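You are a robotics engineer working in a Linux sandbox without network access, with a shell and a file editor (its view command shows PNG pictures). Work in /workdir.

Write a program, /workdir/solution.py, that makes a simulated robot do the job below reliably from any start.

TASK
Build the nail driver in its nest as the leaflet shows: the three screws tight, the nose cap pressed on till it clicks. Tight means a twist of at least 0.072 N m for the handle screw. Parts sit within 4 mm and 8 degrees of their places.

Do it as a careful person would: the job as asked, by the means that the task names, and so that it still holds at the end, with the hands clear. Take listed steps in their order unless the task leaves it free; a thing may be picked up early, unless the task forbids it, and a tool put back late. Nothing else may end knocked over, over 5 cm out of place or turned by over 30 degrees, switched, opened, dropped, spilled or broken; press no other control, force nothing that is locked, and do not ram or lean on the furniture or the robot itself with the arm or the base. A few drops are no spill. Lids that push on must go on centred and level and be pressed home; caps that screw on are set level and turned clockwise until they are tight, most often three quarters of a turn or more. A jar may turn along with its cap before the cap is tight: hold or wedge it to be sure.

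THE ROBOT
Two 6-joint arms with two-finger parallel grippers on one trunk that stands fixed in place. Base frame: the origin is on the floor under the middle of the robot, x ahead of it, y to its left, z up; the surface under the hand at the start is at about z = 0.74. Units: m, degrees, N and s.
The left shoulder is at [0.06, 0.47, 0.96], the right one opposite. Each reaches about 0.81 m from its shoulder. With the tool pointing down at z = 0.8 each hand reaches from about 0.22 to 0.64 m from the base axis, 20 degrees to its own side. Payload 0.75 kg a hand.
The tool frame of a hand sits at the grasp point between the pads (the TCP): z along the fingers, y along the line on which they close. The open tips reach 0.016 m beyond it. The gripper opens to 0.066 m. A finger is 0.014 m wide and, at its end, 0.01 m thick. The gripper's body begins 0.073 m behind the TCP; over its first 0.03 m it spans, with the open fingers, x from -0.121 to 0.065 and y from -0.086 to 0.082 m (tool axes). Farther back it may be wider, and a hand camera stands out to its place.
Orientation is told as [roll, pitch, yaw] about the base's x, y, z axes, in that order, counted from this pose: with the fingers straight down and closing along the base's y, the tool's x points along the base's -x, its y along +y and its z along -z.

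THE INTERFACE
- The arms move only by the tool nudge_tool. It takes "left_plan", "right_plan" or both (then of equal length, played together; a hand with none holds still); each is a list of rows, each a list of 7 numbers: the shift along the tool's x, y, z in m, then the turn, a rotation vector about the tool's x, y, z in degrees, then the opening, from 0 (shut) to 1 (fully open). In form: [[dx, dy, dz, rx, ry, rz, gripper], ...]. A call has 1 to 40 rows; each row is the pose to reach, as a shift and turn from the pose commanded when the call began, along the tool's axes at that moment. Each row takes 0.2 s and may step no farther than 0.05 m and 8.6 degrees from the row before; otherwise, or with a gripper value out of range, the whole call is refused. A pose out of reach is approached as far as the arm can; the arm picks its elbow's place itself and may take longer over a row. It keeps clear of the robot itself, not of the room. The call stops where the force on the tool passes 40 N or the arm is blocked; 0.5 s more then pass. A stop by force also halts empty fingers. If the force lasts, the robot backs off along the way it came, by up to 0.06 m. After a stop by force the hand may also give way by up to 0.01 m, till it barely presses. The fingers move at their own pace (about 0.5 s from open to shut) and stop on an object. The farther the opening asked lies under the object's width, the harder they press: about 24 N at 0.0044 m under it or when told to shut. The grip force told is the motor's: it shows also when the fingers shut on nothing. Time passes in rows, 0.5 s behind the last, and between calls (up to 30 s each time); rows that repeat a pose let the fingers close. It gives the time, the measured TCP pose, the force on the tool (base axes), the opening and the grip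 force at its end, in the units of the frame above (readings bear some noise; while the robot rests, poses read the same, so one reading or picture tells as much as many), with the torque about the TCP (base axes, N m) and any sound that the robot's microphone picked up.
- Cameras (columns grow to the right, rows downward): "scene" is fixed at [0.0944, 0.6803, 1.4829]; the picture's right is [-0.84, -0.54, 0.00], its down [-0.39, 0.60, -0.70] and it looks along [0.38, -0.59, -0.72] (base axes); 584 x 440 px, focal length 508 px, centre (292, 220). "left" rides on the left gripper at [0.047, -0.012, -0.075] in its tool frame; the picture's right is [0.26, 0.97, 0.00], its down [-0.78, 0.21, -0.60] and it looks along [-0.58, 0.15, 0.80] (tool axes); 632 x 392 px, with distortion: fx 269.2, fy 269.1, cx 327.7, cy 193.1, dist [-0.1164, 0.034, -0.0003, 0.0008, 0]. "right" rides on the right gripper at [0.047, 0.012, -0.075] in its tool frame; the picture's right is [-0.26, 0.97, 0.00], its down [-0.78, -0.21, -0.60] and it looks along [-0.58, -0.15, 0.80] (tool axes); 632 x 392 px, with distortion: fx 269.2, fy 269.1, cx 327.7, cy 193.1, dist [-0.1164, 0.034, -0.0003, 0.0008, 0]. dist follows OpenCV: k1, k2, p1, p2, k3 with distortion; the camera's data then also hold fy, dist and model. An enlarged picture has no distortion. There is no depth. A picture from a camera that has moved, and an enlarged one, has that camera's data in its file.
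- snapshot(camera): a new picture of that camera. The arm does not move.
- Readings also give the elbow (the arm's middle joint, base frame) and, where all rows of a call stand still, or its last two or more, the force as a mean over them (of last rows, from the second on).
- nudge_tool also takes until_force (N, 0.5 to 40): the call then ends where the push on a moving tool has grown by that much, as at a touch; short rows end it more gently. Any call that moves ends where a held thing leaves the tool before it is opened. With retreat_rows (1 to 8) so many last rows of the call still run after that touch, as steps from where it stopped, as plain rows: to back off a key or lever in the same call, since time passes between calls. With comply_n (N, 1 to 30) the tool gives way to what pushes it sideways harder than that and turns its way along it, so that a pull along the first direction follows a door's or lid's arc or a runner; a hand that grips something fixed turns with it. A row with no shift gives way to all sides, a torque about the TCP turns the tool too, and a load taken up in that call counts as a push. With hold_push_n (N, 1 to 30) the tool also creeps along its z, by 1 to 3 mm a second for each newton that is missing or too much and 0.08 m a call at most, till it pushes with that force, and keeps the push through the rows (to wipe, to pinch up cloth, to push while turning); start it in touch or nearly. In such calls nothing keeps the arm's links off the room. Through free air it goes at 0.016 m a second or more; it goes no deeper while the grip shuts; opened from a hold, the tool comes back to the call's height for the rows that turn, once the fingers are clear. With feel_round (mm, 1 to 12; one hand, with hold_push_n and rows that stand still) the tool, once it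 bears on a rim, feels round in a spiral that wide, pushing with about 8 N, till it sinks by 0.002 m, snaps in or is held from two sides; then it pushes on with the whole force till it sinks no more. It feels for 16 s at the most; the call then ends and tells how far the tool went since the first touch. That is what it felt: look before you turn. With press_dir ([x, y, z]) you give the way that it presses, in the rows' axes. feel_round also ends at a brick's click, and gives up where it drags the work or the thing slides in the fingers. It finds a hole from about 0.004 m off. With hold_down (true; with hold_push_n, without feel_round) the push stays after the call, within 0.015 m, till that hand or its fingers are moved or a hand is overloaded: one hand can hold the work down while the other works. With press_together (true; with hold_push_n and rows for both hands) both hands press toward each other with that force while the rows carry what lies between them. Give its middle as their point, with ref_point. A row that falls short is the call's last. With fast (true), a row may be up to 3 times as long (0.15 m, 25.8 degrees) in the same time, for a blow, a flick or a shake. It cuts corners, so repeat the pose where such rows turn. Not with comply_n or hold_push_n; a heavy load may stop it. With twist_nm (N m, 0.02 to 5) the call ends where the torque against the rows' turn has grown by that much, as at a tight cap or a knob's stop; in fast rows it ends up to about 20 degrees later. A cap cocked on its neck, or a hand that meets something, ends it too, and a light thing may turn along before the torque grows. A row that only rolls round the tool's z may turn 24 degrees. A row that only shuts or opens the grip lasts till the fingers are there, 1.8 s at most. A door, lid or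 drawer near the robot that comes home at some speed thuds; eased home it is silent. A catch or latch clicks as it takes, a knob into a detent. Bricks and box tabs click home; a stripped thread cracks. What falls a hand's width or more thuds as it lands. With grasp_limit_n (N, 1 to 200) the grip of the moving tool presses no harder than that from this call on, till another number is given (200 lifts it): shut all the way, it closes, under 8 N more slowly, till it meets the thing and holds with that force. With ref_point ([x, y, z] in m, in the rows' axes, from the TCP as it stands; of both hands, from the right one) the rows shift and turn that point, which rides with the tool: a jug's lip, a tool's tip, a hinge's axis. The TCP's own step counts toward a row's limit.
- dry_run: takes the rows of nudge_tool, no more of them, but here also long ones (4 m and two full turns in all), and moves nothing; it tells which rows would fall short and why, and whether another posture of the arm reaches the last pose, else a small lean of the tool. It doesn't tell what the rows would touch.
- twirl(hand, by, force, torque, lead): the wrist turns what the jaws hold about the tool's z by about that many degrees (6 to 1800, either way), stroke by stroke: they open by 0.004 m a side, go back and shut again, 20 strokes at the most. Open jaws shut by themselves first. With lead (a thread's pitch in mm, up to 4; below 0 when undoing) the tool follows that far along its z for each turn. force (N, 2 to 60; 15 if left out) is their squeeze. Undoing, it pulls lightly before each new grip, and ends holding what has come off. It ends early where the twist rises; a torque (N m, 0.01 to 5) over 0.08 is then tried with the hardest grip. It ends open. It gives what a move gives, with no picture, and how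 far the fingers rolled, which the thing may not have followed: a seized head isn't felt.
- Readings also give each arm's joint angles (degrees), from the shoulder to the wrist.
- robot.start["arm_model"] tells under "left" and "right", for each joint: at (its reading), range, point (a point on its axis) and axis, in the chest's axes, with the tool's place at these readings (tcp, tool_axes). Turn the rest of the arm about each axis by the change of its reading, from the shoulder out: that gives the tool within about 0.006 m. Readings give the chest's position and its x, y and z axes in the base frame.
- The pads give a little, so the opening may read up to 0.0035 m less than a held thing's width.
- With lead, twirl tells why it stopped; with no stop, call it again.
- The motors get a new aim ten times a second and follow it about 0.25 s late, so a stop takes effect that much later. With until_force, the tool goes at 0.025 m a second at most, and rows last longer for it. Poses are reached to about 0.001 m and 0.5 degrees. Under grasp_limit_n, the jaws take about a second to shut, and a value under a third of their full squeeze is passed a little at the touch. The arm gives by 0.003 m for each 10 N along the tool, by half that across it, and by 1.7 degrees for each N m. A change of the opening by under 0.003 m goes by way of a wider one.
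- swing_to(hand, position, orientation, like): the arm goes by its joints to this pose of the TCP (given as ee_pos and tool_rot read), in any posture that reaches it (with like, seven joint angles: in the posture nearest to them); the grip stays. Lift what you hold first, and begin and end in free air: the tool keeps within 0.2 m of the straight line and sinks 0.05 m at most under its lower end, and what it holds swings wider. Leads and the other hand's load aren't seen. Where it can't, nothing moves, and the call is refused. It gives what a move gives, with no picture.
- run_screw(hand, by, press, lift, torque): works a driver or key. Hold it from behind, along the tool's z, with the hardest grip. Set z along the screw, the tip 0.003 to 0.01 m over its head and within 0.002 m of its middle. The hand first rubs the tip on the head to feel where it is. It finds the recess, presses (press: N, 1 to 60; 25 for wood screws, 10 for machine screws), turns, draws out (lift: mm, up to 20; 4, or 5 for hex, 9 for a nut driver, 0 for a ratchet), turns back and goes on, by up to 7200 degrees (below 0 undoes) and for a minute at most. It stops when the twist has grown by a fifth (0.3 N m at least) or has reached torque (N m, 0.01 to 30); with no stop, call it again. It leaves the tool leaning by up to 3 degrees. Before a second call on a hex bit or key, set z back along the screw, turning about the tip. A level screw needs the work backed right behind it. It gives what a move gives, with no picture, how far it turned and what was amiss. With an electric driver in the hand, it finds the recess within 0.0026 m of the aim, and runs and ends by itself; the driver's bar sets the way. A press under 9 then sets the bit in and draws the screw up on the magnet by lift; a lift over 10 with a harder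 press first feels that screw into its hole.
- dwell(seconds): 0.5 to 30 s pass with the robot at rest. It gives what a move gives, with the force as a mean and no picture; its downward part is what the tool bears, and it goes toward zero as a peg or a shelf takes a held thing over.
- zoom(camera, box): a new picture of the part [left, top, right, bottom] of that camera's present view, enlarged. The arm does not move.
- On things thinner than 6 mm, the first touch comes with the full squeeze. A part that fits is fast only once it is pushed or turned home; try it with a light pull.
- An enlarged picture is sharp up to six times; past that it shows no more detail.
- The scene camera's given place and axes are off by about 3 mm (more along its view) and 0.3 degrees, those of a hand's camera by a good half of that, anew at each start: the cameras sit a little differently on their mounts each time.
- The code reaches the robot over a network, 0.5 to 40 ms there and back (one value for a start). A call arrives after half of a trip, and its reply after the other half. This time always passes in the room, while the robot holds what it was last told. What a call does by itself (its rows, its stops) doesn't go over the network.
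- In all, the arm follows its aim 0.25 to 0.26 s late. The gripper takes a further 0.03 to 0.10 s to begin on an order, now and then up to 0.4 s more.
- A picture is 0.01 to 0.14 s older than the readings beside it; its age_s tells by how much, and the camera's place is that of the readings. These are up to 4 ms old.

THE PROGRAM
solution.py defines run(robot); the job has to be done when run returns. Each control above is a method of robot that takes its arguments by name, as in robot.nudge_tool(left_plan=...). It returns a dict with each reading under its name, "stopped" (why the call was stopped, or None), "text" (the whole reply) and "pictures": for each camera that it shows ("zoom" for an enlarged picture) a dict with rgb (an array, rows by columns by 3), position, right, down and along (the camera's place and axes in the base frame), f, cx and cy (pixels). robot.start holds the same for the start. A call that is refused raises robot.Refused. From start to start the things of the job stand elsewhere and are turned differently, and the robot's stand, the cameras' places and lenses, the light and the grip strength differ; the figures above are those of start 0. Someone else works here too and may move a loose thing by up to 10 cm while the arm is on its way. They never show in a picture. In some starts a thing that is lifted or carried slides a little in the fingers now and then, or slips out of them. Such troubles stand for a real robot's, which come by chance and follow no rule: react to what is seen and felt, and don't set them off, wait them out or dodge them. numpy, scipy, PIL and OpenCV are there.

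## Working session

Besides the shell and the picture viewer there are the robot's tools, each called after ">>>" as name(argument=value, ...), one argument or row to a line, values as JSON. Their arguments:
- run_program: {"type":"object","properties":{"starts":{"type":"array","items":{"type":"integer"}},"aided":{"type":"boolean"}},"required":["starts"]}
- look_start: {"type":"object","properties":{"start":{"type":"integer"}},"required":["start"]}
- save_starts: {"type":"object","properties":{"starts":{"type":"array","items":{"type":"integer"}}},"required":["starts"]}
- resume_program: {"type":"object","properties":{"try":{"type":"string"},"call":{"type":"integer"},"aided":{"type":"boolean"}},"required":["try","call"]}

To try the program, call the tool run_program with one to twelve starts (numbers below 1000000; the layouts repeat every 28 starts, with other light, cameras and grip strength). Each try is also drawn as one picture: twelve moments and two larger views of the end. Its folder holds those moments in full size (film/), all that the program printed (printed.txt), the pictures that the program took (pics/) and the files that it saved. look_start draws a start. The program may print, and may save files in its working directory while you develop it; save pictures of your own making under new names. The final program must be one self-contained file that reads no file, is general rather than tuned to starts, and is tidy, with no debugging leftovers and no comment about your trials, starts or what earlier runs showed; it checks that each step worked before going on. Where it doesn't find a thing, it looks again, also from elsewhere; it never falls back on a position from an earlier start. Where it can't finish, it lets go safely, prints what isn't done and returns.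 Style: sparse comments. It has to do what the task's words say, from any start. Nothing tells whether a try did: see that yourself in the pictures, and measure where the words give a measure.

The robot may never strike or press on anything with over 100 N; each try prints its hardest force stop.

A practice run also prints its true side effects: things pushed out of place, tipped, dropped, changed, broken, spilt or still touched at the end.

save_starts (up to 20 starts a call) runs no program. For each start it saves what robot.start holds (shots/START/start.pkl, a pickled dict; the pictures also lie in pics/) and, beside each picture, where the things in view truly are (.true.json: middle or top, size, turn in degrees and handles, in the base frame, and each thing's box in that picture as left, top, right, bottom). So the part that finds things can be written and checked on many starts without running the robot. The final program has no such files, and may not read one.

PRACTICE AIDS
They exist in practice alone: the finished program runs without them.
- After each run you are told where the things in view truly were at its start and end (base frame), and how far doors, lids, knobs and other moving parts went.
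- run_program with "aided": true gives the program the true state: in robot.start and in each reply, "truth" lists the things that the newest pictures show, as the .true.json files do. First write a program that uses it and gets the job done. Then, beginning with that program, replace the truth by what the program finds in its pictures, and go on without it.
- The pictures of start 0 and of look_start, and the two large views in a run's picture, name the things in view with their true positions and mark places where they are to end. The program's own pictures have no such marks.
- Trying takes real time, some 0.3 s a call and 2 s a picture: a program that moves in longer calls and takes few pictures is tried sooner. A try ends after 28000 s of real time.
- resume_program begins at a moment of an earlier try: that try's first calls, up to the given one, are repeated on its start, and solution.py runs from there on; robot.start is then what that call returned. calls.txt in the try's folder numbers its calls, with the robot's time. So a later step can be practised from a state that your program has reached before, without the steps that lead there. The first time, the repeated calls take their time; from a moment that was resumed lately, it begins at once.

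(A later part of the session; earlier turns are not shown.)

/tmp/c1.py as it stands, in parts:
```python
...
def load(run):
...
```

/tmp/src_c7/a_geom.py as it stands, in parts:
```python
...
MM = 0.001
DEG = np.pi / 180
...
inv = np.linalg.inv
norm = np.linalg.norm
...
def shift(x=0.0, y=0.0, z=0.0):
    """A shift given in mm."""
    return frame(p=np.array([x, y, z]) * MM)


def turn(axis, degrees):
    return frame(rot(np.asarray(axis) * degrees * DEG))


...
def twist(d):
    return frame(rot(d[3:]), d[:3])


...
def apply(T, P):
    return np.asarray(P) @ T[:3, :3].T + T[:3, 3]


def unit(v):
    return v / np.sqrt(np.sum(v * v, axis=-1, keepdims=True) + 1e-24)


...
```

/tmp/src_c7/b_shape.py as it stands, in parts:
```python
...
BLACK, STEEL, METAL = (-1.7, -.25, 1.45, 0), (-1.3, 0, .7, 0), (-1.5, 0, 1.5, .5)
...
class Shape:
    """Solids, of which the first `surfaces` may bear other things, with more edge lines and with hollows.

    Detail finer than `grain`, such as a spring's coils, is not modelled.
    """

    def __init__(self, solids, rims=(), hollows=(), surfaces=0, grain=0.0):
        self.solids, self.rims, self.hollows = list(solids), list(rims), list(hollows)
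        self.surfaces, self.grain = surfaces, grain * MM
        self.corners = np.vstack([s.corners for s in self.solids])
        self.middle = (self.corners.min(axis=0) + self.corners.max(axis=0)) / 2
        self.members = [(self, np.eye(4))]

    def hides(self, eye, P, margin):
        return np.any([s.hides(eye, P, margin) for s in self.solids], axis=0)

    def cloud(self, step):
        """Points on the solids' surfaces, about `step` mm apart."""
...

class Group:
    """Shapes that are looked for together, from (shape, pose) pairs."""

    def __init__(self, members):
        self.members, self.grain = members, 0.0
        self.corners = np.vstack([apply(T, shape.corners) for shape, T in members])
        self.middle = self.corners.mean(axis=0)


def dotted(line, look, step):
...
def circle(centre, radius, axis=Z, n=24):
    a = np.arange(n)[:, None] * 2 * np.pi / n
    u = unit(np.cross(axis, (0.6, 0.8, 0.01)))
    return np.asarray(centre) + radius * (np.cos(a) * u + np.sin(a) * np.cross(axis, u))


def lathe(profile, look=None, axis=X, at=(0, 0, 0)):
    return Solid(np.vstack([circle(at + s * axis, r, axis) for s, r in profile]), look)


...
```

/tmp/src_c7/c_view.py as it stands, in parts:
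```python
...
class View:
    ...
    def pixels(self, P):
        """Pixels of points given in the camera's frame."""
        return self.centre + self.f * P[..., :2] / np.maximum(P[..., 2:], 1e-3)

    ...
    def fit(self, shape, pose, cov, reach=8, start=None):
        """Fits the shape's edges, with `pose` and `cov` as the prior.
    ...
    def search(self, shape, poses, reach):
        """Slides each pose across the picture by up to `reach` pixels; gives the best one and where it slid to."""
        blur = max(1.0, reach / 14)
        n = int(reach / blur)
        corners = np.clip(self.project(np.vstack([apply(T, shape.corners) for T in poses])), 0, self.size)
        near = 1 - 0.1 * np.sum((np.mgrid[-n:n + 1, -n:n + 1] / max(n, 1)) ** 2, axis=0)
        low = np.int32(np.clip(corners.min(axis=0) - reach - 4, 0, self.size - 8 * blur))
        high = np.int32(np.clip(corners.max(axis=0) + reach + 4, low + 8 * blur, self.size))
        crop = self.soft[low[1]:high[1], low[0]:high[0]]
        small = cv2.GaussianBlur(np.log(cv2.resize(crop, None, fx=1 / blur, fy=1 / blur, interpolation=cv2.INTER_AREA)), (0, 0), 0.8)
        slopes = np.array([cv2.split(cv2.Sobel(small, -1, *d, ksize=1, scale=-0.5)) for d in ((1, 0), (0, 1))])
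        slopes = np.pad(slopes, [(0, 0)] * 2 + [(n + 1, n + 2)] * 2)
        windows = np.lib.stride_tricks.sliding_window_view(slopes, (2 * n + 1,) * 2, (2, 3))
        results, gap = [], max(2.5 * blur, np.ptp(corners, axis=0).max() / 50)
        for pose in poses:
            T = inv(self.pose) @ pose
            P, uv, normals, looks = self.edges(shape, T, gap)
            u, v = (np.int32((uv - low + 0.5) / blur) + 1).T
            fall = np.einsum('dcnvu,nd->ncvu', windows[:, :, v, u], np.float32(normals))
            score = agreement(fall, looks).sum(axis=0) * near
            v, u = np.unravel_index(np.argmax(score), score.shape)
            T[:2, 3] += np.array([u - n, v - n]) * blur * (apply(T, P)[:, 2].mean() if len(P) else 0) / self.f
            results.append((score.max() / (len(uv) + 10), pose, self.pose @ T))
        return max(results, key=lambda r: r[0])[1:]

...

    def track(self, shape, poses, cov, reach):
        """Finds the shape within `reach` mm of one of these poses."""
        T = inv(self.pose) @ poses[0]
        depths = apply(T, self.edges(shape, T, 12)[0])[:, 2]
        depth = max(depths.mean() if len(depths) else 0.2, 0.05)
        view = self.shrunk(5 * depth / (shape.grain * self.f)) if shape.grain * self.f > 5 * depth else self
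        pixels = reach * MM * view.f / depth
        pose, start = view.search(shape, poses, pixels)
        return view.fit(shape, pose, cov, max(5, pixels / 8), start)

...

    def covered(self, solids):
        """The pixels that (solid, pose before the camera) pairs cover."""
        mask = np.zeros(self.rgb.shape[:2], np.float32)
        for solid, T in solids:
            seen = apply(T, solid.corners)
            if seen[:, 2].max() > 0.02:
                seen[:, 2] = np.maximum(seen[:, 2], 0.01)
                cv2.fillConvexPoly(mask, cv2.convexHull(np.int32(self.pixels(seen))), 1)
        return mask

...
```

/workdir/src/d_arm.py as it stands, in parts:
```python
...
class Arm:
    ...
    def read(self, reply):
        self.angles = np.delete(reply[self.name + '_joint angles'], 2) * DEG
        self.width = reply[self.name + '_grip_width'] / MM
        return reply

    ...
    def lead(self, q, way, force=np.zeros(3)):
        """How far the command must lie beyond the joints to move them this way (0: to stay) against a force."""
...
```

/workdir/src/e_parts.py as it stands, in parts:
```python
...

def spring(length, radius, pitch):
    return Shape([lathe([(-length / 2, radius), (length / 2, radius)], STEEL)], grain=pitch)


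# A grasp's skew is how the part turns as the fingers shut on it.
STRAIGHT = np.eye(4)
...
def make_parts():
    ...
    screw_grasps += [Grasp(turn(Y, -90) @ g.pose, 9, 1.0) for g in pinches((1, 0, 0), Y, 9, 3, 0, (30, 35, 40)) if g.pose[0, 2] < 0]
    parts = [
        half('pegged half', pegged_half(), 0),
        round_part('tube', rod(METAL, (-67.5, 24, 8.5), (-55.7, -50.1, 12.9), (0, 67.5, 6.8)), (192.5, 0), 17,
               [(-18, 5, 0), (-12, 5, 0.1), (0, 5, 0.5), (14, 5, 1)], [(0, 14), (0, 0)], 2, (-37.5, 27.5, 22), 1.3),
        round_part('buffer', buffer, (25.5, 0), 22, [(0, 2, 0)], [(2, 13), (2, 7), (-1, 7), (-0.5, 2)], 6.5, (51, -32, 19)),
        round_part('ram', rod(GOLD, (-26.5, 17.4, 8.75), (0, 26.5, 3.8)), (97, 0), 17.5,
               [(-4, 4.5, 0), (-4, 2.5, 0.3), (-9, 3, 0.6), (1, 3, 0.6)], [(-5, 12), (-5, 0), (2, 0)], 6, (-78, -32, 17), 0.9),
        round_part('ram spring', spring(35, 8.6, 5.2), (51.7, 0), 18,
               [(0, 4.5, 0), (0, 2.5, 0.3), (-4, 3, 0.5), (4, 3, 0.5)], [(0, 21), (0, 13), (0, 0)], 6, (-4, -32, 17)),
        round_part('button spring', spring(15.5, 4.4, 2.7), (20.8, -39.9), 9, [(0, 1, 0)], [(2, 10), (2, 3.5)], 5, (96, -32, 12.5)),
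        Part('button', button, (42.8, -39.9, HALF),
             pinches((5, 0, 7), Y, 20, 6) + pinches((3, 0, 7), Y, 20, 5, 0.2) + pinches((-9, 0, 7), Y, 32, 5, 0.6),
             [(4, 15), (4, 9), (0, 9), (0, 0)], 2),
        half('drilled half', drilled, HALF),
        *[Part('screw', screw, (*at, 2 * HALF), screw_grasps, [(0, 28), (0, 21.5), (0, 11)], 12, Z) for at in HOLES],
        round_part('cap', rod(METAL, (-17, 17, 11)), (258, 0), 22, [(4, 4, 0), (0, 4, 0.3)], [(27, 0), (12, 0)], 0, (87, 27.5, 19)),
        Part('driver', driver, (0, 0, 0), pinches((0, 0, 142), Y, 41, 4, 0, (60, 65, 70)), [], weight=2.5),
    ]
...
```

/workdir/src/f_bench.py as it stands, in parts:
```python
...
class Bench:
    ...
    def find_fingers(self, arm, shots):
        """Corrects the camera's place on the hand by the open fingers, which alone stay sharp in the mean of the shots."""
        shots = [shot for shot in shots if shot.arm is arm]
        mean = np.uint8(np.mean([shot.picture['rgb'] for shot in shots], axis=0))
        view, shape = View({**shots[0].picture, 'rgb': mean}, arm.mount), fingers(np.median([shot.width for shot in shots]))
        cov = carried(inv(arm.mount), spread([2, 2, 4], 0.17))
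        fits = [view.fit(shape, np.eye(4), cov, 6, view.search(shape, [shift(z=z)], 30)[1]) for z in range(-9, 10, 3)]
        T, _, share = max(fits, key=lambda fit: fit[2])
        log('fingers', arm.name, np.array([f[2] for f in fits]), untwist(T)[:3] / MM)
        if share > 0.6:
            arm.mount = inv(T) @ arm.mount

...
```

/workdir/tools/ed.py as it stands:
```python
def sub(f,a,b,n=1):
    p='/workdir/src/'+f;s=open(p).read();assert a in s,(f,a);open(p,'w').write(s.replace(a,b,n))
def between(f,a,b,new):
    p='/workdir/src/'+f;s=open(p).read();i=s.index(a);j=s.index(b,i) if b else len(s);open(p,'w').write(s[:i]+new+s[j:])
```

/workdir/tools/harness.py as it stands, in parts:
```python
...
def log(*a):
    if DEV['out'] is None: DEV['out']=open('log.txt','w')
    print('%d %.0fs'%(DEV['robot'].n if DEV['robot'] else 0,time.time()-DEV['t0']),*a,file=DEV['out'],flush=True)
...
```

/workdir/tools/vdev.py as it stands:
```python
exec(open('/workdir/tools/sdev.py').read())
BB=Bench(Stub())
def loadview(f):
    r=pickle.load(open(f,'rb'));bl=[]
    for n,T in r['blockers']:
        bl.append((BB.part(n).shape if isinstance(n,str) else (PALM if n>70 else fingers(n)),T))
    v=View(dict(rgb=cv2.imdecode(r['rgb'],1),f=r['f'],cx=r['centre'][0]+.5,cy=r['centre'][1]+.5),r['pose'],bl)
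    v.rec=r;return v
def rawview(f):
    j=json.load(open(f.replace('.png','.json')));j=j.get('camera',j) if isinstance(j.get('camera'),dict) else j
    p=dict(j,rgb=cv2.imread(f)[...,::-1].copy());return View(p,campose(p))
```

View /tmp/m.png

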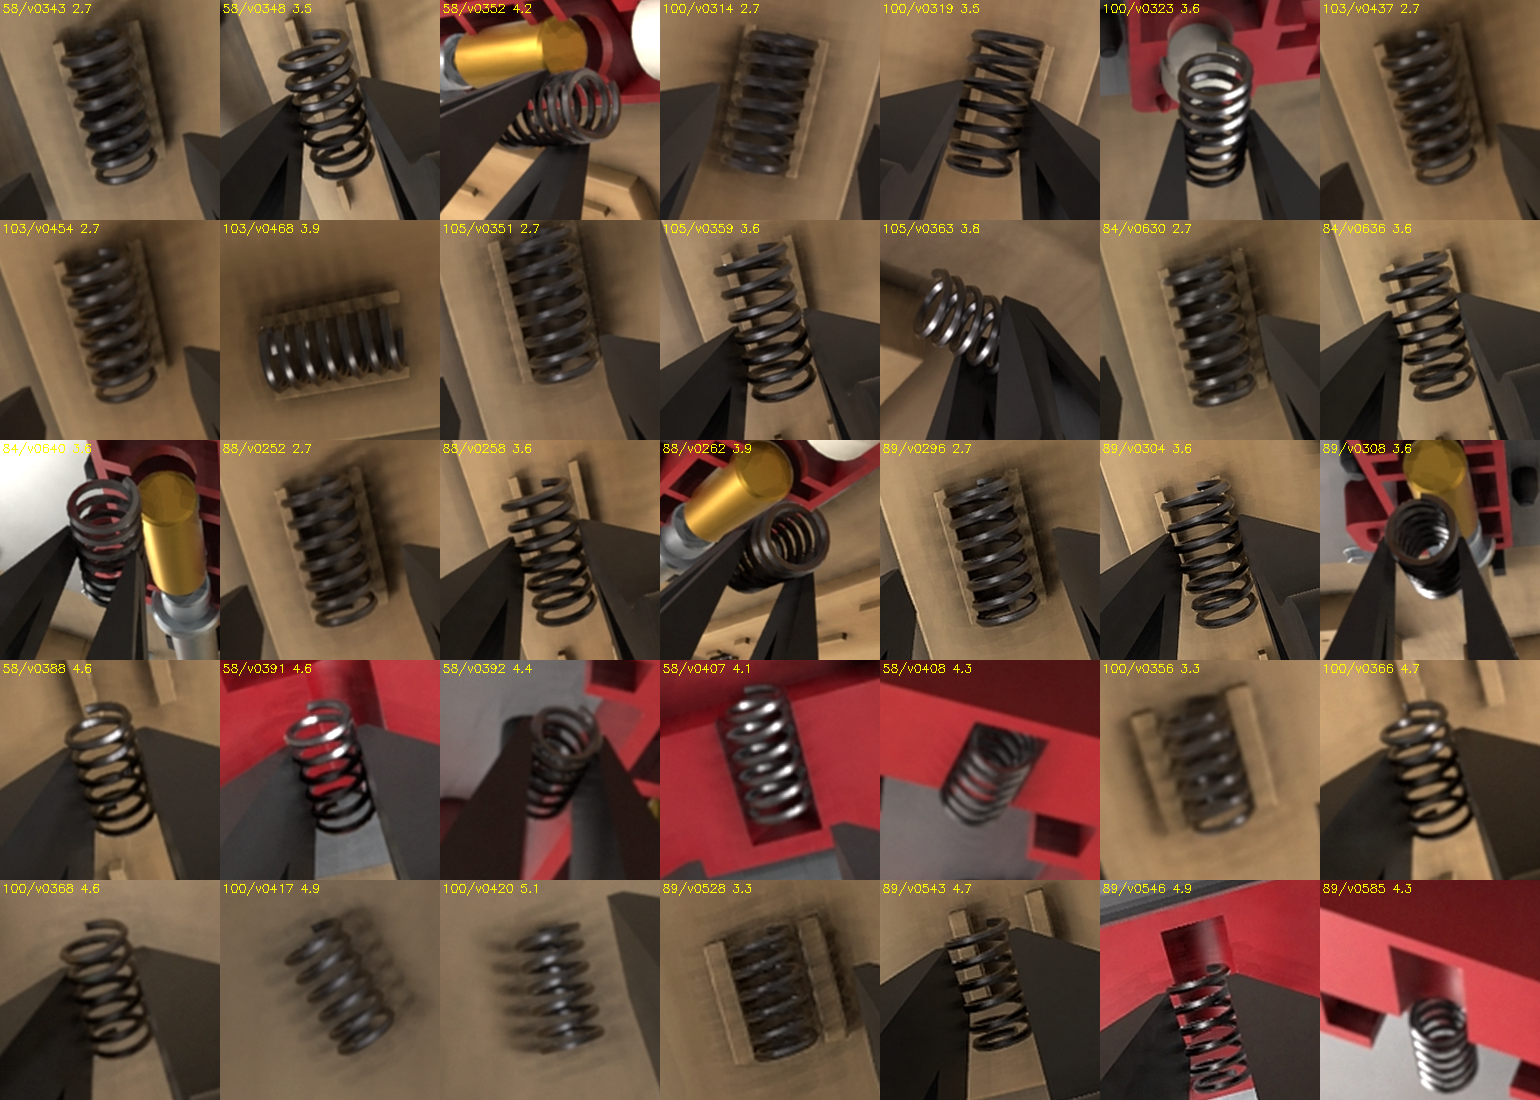

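```bash
cd /workdir; cp -r src /tmp/src_c8; cat src/g_survey.py; cat tools/sdev.py | head -30
```

```text
# ---------------------------------------------------------------- finding things

CELL = 0.002
GRID = np.moveaxis(np.mgrid[0.16:0.86:CELL, -0.58:0.52:CELL], 0, -1)
ROUND = range(0, 360, 12)


def placed(shape, xy, z, attitude=np.eye(4)):
    """The pose that stands a shape, in this attitude, on level z with its middle over xy."""
    low = apply(attitude, shape.corners)[:, 2].min()
    return frame(p=np.r_[xy - apply(attitude, shape.middle)[:2], z - low]) @ attitude


def joined(*members):
    """One shape from (shape, pose) pairs."""
    return Shape([Solid(apply(T, s.corners) / MM, s.look)
                  for shape, T in members for s in shape.solids])


class Survey:
    """Pictures taken from high up, laid over one another."""

    def __init__(self, bench, shots):
        self.bench = bench
        self.views = [bench.recall(shot) for shot in shots]
        self.masks = [view.clear() for view in self.views]

    def mosaic(self, z, images):
        """The mean of one image for each view, as they lie on the level z."""
        total, count = 0, 0.5
        for view, mask, image in zip(self.views, self.masks, images):
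            back = inv(view.pose)
            plane = np.c_[back[:3, 1] * CELL, back[:3, 0] * CELL, apply(back, [*GRID[0, 0], z])]
            H = np.vstack([view.f * plane[:2] + np.outer(view.centre, plane[2]), plane[2]])
            laid = cv2.warpPerspective(cv2.blur(np.dstack([image * mask, mask]), (2, 2)), H, GRID.shape[1::-1],
                                       flags=cv2.WARP_INVERSE_MAP + cv2.INTER_LINEAR)
            laid *= (GRID @ back[2, :2] + back[2, 2] * z + back[2, 3] > 0)[..., None]
            total, count = total + laid[..., 0], count + laid[..., 1]
        return total / count

    def tinted(self, look, enough):
        """For each view, how much more than the table it shows a colour."""
        images = []
        for view, mask in zip(self.views, self.masks):
            tint = np.log(view.soft) @ np.float32(look[:3])
            uv = np.int32(view.project(level(GRID[60:-70:4, ::4].reshape(-1, 2), TABLE)))
            u, v = uv[((uv >= 0) & (uv < view.size)).all(axis=1)].T
            table = (mask * (1 - self.plate(view)))[v, u] > 0
            tint -= np.median(tint[v, u][table]) if table.sum() > 10 else np.inf
            images.append(np.float32(np.clip(tint / enough, -0.3, 1)))
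        return images

    def plate(self, view):
        nest = self.bench.nest.pose
        return view.covered([] if nest is None else [(NEST.solids[0], inv(view.pose) @ nest)])

    def specks(self):
        """For each view, where something small is greyer than the wood round it, or unlike the nest's plate."""
        images, band = [], np.ones((11, 11))
        for view, grey in zip(self.views, self.tinted(GREY, 0.35)):
            wide = 2 * int(0.011 * view.f / (view.pose[2, 3] - TABLE)) + 1
            odd = np.log(view.soft / (cv2.medianBlur(view.rgb, wide) + np.float32(10)))
            on_wood = np.minimum(odd @ np.float32(GREY[:3]) / 0.35, grey) * (1 - cv2.dilate(self.plate(view), band))
            images.append(np.clip(on_wood + 2 * norm(odd, axis=2) * cv2.erode(self.plate(view), band) - 0.15, 0, 1))
        return images

    def spots(self, images, heights, size, count):
        """The places where a patch about `size` mm wide, at these heights over the table, stands out most."""
        mosaic, sigma = np.mean([self.mosaic(TABLE + h * MM, images) for h in heights], axis=0), size * MM / CELL / 3
        n = 2 * int(size) + 9
        mosaic -= np.maximum(*[cv2.morphologyEx(mosaic, cv2.MORPH_OPEN, np.ones(line)) for line in ((1, n), (n, 1))])
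        merit = cv2.GaussianBlur(mosaic, (0, 0), sigma) - 0.9 * cv2.GaussianBlur(mosaic, (0, 0), 2.5 * sigma)
        peaks = (merit > 0.01) & (merit == cv2.dilate(merit, np.ones((2 * int(sigma) + 5,) * 2))) & self.bench.on_table(GRID)
        order = np.argsort(-merit[peaks])[:count]
        self.merits = merit[peaks][order]
        return GRID[peaks][order]

    def best_views(self, shape, pose, count):
        """The views that show most of the shape, the nearer ones first."""
        seen = np.array([v.sees(shape, pose) for v in self.views])
        far = np.array([norm(v.pose[:3, 3] - apply(pose, shape.middle)) for v in self.views])
        return [k for k in np.argsort(far - seen)[:count] if seen[k] > 0.3]

    def examine(self, shape, poses, reach, doubt=(1, 0.2)):
        """Tries the poses in the views that show them best; gives how well the shape shows, and where."""
        views, best = [self.views[k] for k in self.best_views(shape, poses[0], 4)], (0, None)
        for lead in views[:2]:
            pixels = reach * MM * lead.f / norm(lead.pose[:3, 3] - apply(poses[0], shape.middle))
            pose, start = lead.search(shape, poses, pixels)
            seen = lead.fit(shape, pose, loose(shape, pose, reach, 8), max(5, pixels / 8), start)[0]
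            pose, shares, places = rested(shape, pose, seen), [], []
            for view in views:
                cov = loose(shape, pose, 2, 2) + unsure(view, pose, *doubt)
                seen, _, share = view.track(shape, [pose], cov, 4 * doubt[0])
                shares.append(share * min(1, 2 * view.sees(shape, pose)))
                places.append(untwist(inv(pose) @ seen))
            score = sum(sorted(shares)[-3:]) / max(2.5, len(shares[:3]))
            if score > best[0]:
                best = score, rested(shape, pose, pose @ twist(np.average(places, 0, np.array(shares) ** 4 + 1e-9)))
            if score > 0.8:
                break
        return best

    def best(self, shape, groups, reach, enough=0.6, **options):
        """The pose at which the shape shows best among these groups of poses; None if it shows at none."""
        found = 0, None
        for poses in groups:
            found = max(found, self.examine(shape, poses, reach, **options), key=lambda f: f[0])
            if found[0] > 0.8:
                break
        self.score, self.debug = found[0], found
        return found[1] if found[0] > enough else None

    def scan(self, part, point, reach, count=4):
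        """The poses within `reach` mm of a point in which a part's outline shows best in all views together."""
        terrain, found = self.bench.terrain(part), []
        steps = np.arange(-reach, reach + 1, 1.25) * MM
        shifts = np.dstack([*np.meshgrid(steps, steps), np.zeros((len(steps),) * 2)])
        floors = terrain.at(terrain.exact, point + shifts)
        levels, counts = np.unique(floors.round(4), return_counts=True)
        slopes = []
        for view, mask in zip(self.views, self.masks):
            blur = 0.45 * MM * view.f / norm(view.pose[:3, 3] - point)
            smooth = cv2.GaussianBlur(np.log(view.soft), (0, 0), blur)
            slopes.append([cv2.Sobel(smooth, -1, *d, ksize=1, scale=-blur) * mask[..., None] for d in ((1, 0), (0, 1))])
        for ground, (attitude, angles) in itertools.product(levels[counts > 0.12 * floors.size], part.rests):
            for pose in turned(part.shape, placed(part.shape, point[:2], ground, attitude), angles):
                score, points = 0, 30
                for view, slope in zip(self.views, slopes):
                    P, _, normals, looks = view.edges(part.shape, inv(view.pose) @ pose, 9)
                    if len(P):
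                        uv = np.float32(view.project(apply(pose, P)[:, None] + shifts.reshape(-1, 3)))
                        fall = sum(cv2.remap(s, uv, None, cv2.INTER_LINEAR) * n[:, None, None] for s, n in zip(slope, normals.T))
                        fall = np.moveaxis(fall.reshape(-1, *shifts.shape), -1, 1)
                        score, points = score + cv2.dilate(agreement(fall, looks).sum(axis=0), np.ones((2, 2))), points + len(P)
                score = score / points * (abs(cv2.erode(floors, np.ones((5, 5))) - ground) < MM)
                found.append((score.max(), frame(p=shifts.reshape(-1, 3)[score.argmax()]) @ pose))
        found.sort(key=lambda f: -f[0])
        self.merits = [f[0] for f in found[:count]]
        return [pose for _, pose in found[:count]]

    def table_edge(self):
        floor = np.median(self.mosaic(TABLE, self.tinted(GREY, 0.4)), axis=1) > 0.4
        return GRID[np.argmin(floor), 0, 0]

    def find_nest(self):
        spots = self.spots(self.tinted(GREY, 0.5), [6], 170, 5)
        poses = (placed(NEST, xy, TABLE + 0.005, turn(Z, -90)) for xy in spots)
        pose = self.best(NEST, (turned(NEST, T, range(-12, 13, 6)) for T in poses), 80, 0.7, doubt=(10, 3))
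        return None if pose is None else flat(*pose[:2, 3], TABLE + PLATE, heading(pose))

    def find_leaflet(self):
        white = (self.mosaic(TABLE, self.tinted(GREY, 0.5)) > 0.5) & (GRID[..., 0] > self.bench.nest.middle[0] + 0.1)
        _, labels, stats, _ = cv2.connectedComponentsWithStats(cv2.morphologyEx(np.uint8(white), cv2.MORPH_OPEN, np.ones((3, 3))))
        groups = []
        for label in 1 + np.argsort(-stats[1:, cv2.CC_STAT_AREA])[:2]:
            points = GRID[labels == label]
            y = np.mean(np.percentile(points[:, 1], (3, 97)))
            x = points[abs(points[:, 1] - y) < 0.03, 0].min(initial=1)
            groups.append([flat(x, y, TABLE, a * DEG) for a in range(-24, 25, 3)])
        return self.best(LEAFLET, groups, 90, 0.5)

    def find_driver(self):
        """The electric screwdriver, as it stands in its block."""
        shape = joined((self.bench.driver.shape, np.eye(4)), (RACK, np.eye(4)))
        spots = self.spots(self.tinted(GREEN, 0.6), [130, 170, 210], 42, 3)
        return self.best(shape, ([flat(*xy, TABLE + 0.006, a * DEG) for a in range(0, 360, 8)] for xy in spots), 25, 0.5)

    def find_board(self):
        """The board, by the parts that still lie in their cradles."""
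        parts = [p for p in self.bench.parts if p.cradle is not None and p.cradled]
        shape = joined((Shape(BOARD.solids[:1]), np.eye(4)), *[(p.shape, p.cradle) for p in parts])
        anchor = max(parts, key=lambda p: p.name == 'ram')
        spots = self.spots(self.tinted(anchor.look, 0.6), [17], 20, 8)
        back = frame(p=-anchor.cradle[:3, 3] * (1, 1, 0))
        return self.best(shape, ([flat(*xy, TABLE, a * DEG) @ back for a in range(0, 360, 8)] for xy in spots), 20, 0.45)

    def find_stand(self):
        spots = self.spots(self.tinted(WOOD, 0.4), [21], 60, 6)
        return self.best(STAND, (turned(STAND, placed(STAND, xy, TABLE), range(0, 360, 8)) for xy in spots), 60, 0.6)

    def candidates(self, part, count):
        """Where a loose part may be, in any way that it can rest: groups of poses, the likeliest first."""
        terrain, groups = self.bench.terrain(part), []
        images = self.specks() if part.look is METAL else self.tinted(part.look, 0.6)
        for attitude, angles in part.rests:
            *sides, height = np.ptp(apply(attitude, part.shape.corners), axis=0) / MM
            heights = [0.45 * height, 0.7 * height, height] if height > 25 else [0.7 * height]
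            for xy, merit in zip(self.spots(images, heights, 0.8 * np.sqrt(np.prod(sides)), count), self.merits):
                ground = terrain.at(terrain.exact, xy)
                ground = ground if ground < TABLE + 0.009 else TABLE
                groups.append((merit, turned(part.shape, placed(part.shape, xy, ground, attitude), angles)))
        groups.sort(key=lambda g: -g[0])
        self.merits = [g[0] for g in groups]
        return [poses for _, poses in groups]

    def find_part(self, part):
        return self.best(part.shape, self.candidates(part, 5), 8 + 0.25 * np.ptp(part.shape.corners) / MM, 0.6)
exec(open('/workdir/tools/dev.py').read())
class Stub:
    def __init__(s): s.start=pickle.load(open('/workdir/shots/0/start.pkl','rb'))
LOGS={int(f.split('start')[1].split('/')[0]):f for f in sorted(glob.glob('/workdir/runs/01[34]_start*/log.pkl'))}
def load(s):
    log=pickle.load(open(LOGS[s],'rb'));B=Bench(Stub());T={}
    for l in log:
        a=getattr(B,l['arm']);a.mount=l['mount'];p=l['pic']
        if p['rgb'].ndim<3: p['rgb']=cv2.imdecode(p['rgb'],1)
        B.shots.append(Shot(a,l['angles'],l['width'],p))
        for t in l['truth']:
            L=T.setdefault(t['name'],[])
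            if not any(np.allclose(t['centre'],u['centre'],atol=.003) for u in L): L.append(t)
    return B,T
def truenest(T):
    st=T['striker stand'][0]['centre'] if 'striker stand' in T else T['rusty striker'][0]['centre']
    return flat(st[0]+.02,st[1]-.515,.746,-np.pi/2)
def calibrated(s):
    B,T=load(s);f='/tmp/cal%d.pkl'%s
    import os
    if not os.path.exists(f):
        Survey(B).find_nest();pickle.dump((B.left.offsets,B.right.offsets,B.nest.pose),open(f,'wb'))
    B.left.offsets,B.right.offsets,B.nest.pose=pickle.load(open(f,'rb'));return B,T
def picture(S,z):
    return np.dstack([S.mosaic(z,[v.soft[...,c]-10 for v in S.views]) for c in range(3)])[::-1,::-1]
def truepose(t,name):
    c=np.array(t['centre']);y=t.get('yaw',0)*DEG
    if 'half' in name: return flat(c[0],c[1],TABLE,y)@shift(-75,42.5)
    return flat(*c,y)
```

```bash
cd /workdir; cat > /tmp/s3.py <<'E'
exec(open('/workdir/tools/vdev.py').read())
from scipy.optimize import minimize
def helix(L,R,N,ph,hand,n=300):
    t=np.linspace(0,1,n);a=hand*(2*np.pi*N*t)+ph
    return np.c_[(t-.5)*L,R*np.sin(a),R*np.cos(a)]*MM
def run(fs,name,L0,R0,N0,w):
  outs=[]
  for f in fs:
    f=glob.glob('/workdir/runs/*_start%s*.pkl'%f)[-1];v=loadview(f);p=[p for n,p,s in v.rec['fits'] if n==name][-1]
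    T0=inv(v.pose)@p;sc=v.f/T0[2,3]/1000
    g=np.log(v.soft[...,0]);d=cv2.GaussianBlur(g,(0,0),w*sc*2.2)-cv2.GaussianBlur(g,(0,0),w*sc*.6)
    def cost(x,hand):
        T=T0@twist(np.r_[x[:3]*MM,0,x[3:5]*DEG*3]);uv=np.float32(v.pixels(apply(T,helix(L0,R0*(1+x[5]/20),N0*(1+x[6]/40),x[7],hand))))
        return -cv2.remap(d,uv[None],None,cv2.INTER_LINEAR).mean()+.001*x[1]**2*4+.0003*(x[0]**2+x[2]**2+x[3]**2+x[4]**2)
    best=min(((minimize(cost,np.r_[0,0,0,0,0,0,k,ph],args=(h,),method='Powell'),h) for h in(1,-1) for ph in np.arange(0,6.2,.8) for k in(-2,0,2)),key=lambda r:r[0].fun)
    x,h=best[0].x,best[1];N=N0*(1+x[6]/40)
    print(f[-26:],'%.3f'%best[0].fun,'hand',h,'R %.2f pitch %.2f'%(R0*(1+x[5]/20),L0/N),x[:5].round(1))
    T=T0@twist(np.r_[x[:3]*MM,0,x[3:5]*DEG*3]);uv=v.pixels(apply(T,helix(L0,R0*(1+x[5]/20),N,x[7],h)))
    c=uv.mean(0);k=300/(L0*1.5*sc);M=np.array([[k,0,150-c[0]*k],[0,k,150-c[1]*k]])
    o=cv2.warpAffine(np.clip(v.rgb*1.5,0,255).astype(np.uint8)[...,::-1].copy(),M,(300,300),flags=cv2.INTER_CUBIC)
    for q in uv@M[:,:2].T+M[:,2]: cv2.circle(o,tuple(int(round(a)) for a in q),0,(0,255,0))
    outs.append(o)
  return np.hstack(outs)
a=run(['58/v0348','100/v0319','105/v0359','88/v0258','89/v0304'],'ram spring',34,7.8,7,1)
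b=run(['58/v0388','100/v0366','100/v0368','89/v0543','58/v0391'],'button spring',15,3.9,6,.5)
cv2.imwrite('/tmp/m.png',np.vstack([a,b]))
E
python3 /tmp/s3.py
```

```text
/031_start58/v0348_112.pkl -0.256 hand -1 R 7.61 pitch 5.24 [ 0.8 -0.2 -0.1 -0.6 -0.2]
035_start100/v0319_101.pkl -0.315 hand -1 R 7.41 pitch 5.41 [ 1.2 -0.8 -1.   5.2 -0.2]
035_start105/v0359_111.pkl -0.283 hand -1 R 7.55 pitch 5.41 [-1.4  0.2  2.8 -1.3  0. ]
/035_start88/v0258_075.pkl -0.289 hand -1 R 7.38 pitch 5.23 [ 2.6  0.1 -0.5  1.9  0. ]
/035_start89/v0304_090.pkl -0.311 hand -1 R 7.23 pitch 5.21 [ 1.9  0.2 -0.  -0.3 -0.2]Traceback (most recent call last):
  File "/tmp/s3.py", line 25, in <module>
    b=run(['58/v0388','100/v0366','100/v0368','89/v0543','58/v0391'],'button spring',15,3.9,6,.5)
  File "/tmp/s3.py", line 9, in run
    f=glob.glob('/workdir/runs/*_start%s*.pkl'%f)[-1];v=loadview(f);p=[p for n,p,s in v.rec['fits'] if n==name][-1]
                                                                      ~~~~~~~~~~~~~~~~~~~~~~~~~~~~~~~~~~~~~~~~~^^^^
IndexError: list index out of range
```

View /tmp/m.png

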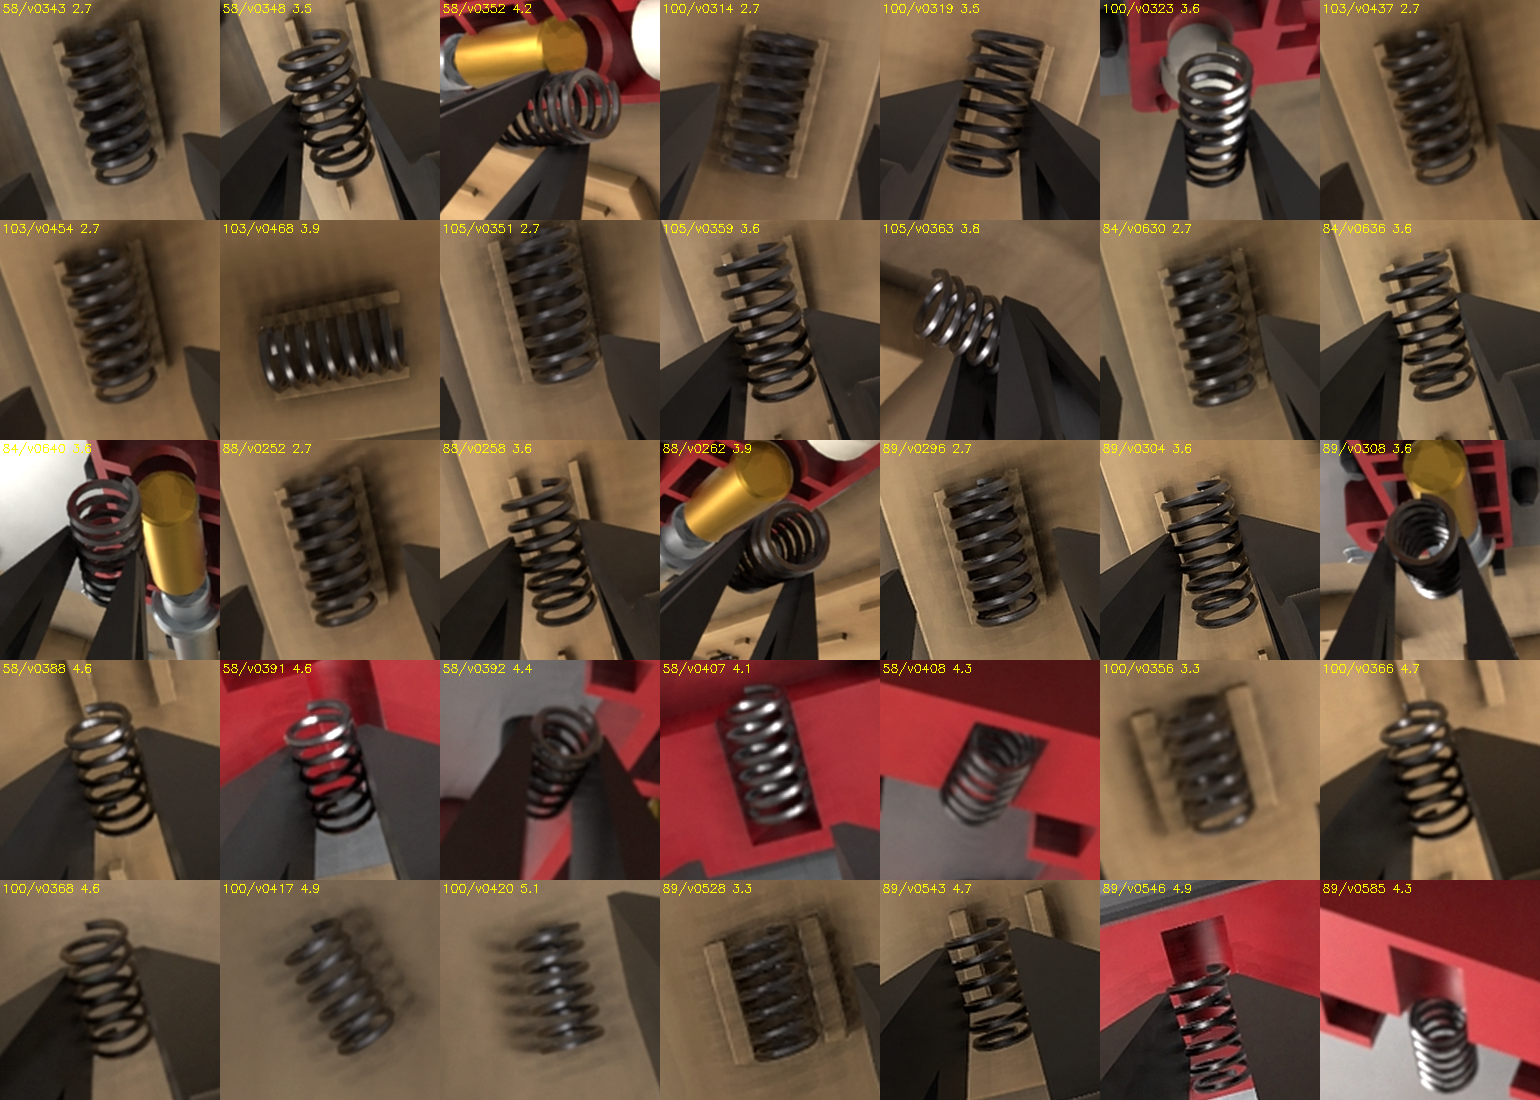

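```bash
cd /workdir; sed -i "s#glob.glob('/workdir/runs/\*_start%s\*.pkl'%f)#glob.glob('/workdir/runs/03[15]_start%s*.pkl'%f)#; s#34,7.8,7,1)#34,7.5,6.45,1)#; s#15,3.9,6,.5)#15,3.9,5.7,.5)#" /tmp/s3.py; python3 /tmp/s3.py
```

```text
/031_start58/v0348_112.pkl -0.256 hand -1 R 7.56 pitch 5.28 [ 1.2 -0.2  0.  -0.3 -0.2]
035_start100/v0319_101.pkl -0.315 hand -1 R 7.31 pitch 5.36 [ 1.5 -0.7 -0.1  5.2 -0.1]
035_start105/v0359_111.pkl -0.287 hand -1 R 7.69 pitch 5.50 [-0.5  0.   0.8 -1.5 -0. ]
/035_start88/v0258_075.pkl -0.291 hand -1 R 7.49 pitch 5.39 [ 2.5 -0.2 -3.4  1.9  0.2]
/035_start89/v0304_090.pkl -0.316 hand -1 R 7.32 pitch 5.36 [ 3.1 -0.1 -2.3 -0.3 -0.1]
/031_start58/v0388_129.pkl -0.239 hand -1 R 3.95 pitch 2.70 [-0.   0.1 -0.  -2.   0.3]
035_start100/v0366_117.pkl -0.282 hand -1 R 3.12 pitch 2.51 [-0.3  0.2  0.   2.7  0.1]
035_start100/v0368_118.pkl -0.217 hand 1 R 2.74 pitch 2.56 [-0.1  1.9 -0.3  2.1 -0.4]
/035_start89/v0543_168.pkl -0.273 hand -1 R 3.38 pitch 2.74 [ 0.4  0.4 -0.2 -0.   0.5]
/031_start58/v0391_130.pkl -0.239 hand -1 R 3.90 pitch 2.77 [-0.6 -0.1 -0.   0.2 -0.1]
```

View /tmp/m.png

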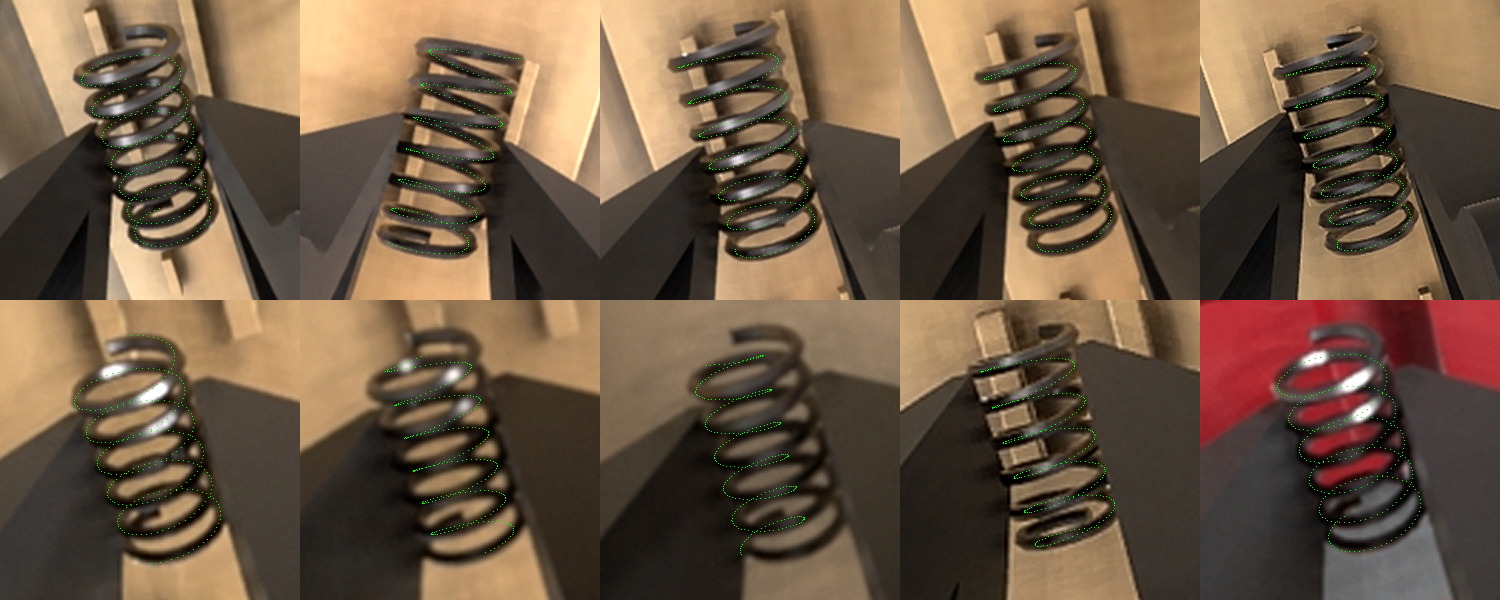

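```bash
cd /workdir; python3 - <<'E'
import json
for t in json.load(open('shots/0/pics/000_scene.true.json')):
    if any(k in t['name'] for k in('spring','brass','buffer','cap','tube','release')): print({k:v for k,v in t.items() if k!='box'})
E
python3 - <<'E'
exec(open('/workdir/tools/ed.py').read())
sub('src/b_shape.py','''    """Solids, of which the first `surfaces` may bear other things, with more edge lines and with hollows.

    Detail finer than `grain`, such as a spring's coils, is not modelled.
    """

    def __init__(self, solids, rims=(), hollows=(), surfaces=0, grain=0.0):
        self.solids, self.rims, self.hollows = list(solids), list(rims), list(hollows)
        self.surfaces, self.grain = surfaces, grain * MM
''','''    """Solids, of which the first `surfaces` may bear other things, with more edge lines and with hollows."""

    def __init__(self, solids, rims=(), hollows=(), surfaces=0):
        self.solids, self.rims, self.hollows, self.surfaces = list(solids), list(rims), list(hollows), surfaces
''')
sub('src/b_shape.py','''        self.members = [(self, np.eye(4))]
''','''        self.members, self.guises = [(self, np.eye(4))], [self]
''')
sub('src/b_shape.py','''class Group:
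''','''class Coil(Shape):
    """A spring, which shows in a different guise for each way that it may have rolled."""

    def __init__(self, length, radius, wire, turns):
        super().__init__([lathe([(-length / 2, radius + wire), (length / 2, radius + wire)], STEEL)])
        a = np.linspace(0, 2 * np.pi * turns, 16 * turns + 1)
        self.line = np.c_[length * (a / a[-1] - 0.5), -radius * np.sin(a), radius * np.cos(a)] * MM
        self.wire = wire * MM
        self.guises = [Group([(self, turn(X, a))]) for a in range(0, 360, 60)]

    def edges(self, T, step):
        eye, rows = inv(T)[:3, 3], dotted(self.line, STEEL, 1.5 * step)
        sights = rows[:, :3] - eye
        aside = unit(np.cross(sights, rows[:, 3:6])) * self.wire
        rows = np.vstack([np.c_[rows[:, :3] + s * aside, s * rows[:, 3:6], rows[:, 6:]] for s in (1, -1)])
        middles = unit(dotted(self.line, STEEL, self.wire / 2)[:, :3] - eye)
        gaps = cKDTree(middles).query(unit(rows[:, :3] - eye))[0] * norm(rows[:, :3] - eye, axis=1)
        return rows[gaps > 0.9 * self.wire]


class Group:
''')
sub('src/b_shape.py','self.members, self.grain = members, 0.0','self.members, self.guises = members, [self]')
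between('src/c_view.py','    def track(','    def covered(','''    def track(self, shape, poses, cov, reach):
        """Finds the shape within `reach` mm of one of these poses."""
        T = inv(self.pose) @ poses[0]
        depths = apply(T, self.edges(shape, T, 12)[0])[:, 2]
        pixels = reach * MM * self.f / max(depths.mean() if len(depths) else 0.2, 0.05)
        guise, pose, start = self.search(shape, poses, pixels)
        return self.fit(guise, pose, cov, max(5, pixels / 8), start)

''')
sub('src/c_view.py','gives the best one and where it slid to.','gives the best guise and pose, and where it slid.')
sub('src/c_view.py','''        for pose in poses:
            T = inv(self.pose) @ pose
            P, uv, normals, looks = self.edges(shape, T, gap)''','''        for guise, pose in itertools.product(shape.guises, poses):
            T = inv(self.pose) @ pose
            P, uv, normals, looks = self.edges(guise, T, gap)''')
sub('src/c_view.py','(len(uv) + 10), pose, self.pose @ T))','(len(uv) + 10), guise, pose, self.pose @ T))')
sub('src/f_bench.py','view.search(shape, [shift(z=z)], 30)[1]','view.search(shape, [shift(z=z)], 30)[2]')
sub('src/g_survey.py','''            pose, start = lead.search(shape, poses, pixels)
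            seen = lead.fit(shape, pose,''','''            guise, pose, start = lead.search(shape, poses, pixels)
            seen = lead.fit(guise, pose,''')
sub('src/e_parts.py','''def spring(length, radius, pitch):
    return Shape([lathe([(-length / 2, radius), (length / 2, radius)], STEEL)], grain=pitch)


''','')
sub('src/e_parts.py','spring(35, 8.6, 5.2)','Coil(36, 7.7, 1, 7)')
sub('src/e_parts.py','spring(15.5, 4.4, 2.7)','Coil(16, 3.95, 0.55, 6)')
E
cat tools/ed.py; cat tools/dev.py | head -20
```

```text
def sub(f,a,b,n=1):
    p='/workdir/src/'+f;s=open(p).read();assert a in s,(f,a);open(p,'w').write(s.replace(a,b,n))
def between(f,a,b,new):
    p='/workdir/src/'+f;s=open(p).read();i=s.index(a);j=s.index(b,i) if b else len(s);open(p,'w').write(s[:i]+new+s[j:])
import sys,time,pickle,glob; sys.path.insert(0,'/workdir/tools'); sys.path.insert(0,'/workdir/src')
from viz import save,grid,ortho
from scipy.spatial import cKDTree
for f in sorted(glob.glob('/workdir/src/[a-y]_*.py')): exec(compile(open(f).read(),f,'exec'))
np.set_printoptions(precision=2,suppress=True,linewidth=200)
U6=np.r_[[MM]*3,[DEG]*3]
def draw(v,shape,pose,col=(0,255,0),im=None,gain=None,gap=3):
    if im is None:
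        gain=gain or min(2.5,130/np.median(v.rgb[...,0]))
        im=np.clip(v.rgb*float(gain),0,255).astype(np.uint8)
    _,uv,n,_=v.edges(shape,inv(v.pose)@pose,gap)
    for p in uv: im[int(round(p[1])),int(round(p[0]))]=col
    return im
def campose(p): return frame(Rotation.from_matrix(np.array([p['right'],p['down'],p['along']]).T).as_matrix(),p['position'])
def bundle(make,par,items,rounds=6,sig=2.0,wide=(4,2),fixed=()):
    """items: [view,pose,prior pose,cov,*args]; refines dict par of make(par,*args)"""
    keys=[k for k in par if k not in fixed];par=dict(par);p0=np.array([par[k] for k in keys],float)
    for w in np.geomspace(*wide,rounds):
        A=np.eye(len(keys))/sig**2;b=(p0-[par[k] for k in keys])/sig**2;gs=[];cache={}
        for it in items:Traceback (most recent call last):
  File "<stdin>", line 3, in <module>
  File "<stdin>", line 3, in <genexpr>
TypeError: string indices must be integers, not 'str'
Traceback (most recent call last):
  File "<stdin>", line 2, in <module>
  File "<string>", line 2, in sub
FileNotFoundError: [Errno 2] No such file or directory: '/workdir/src/src/b_shape.py'
```

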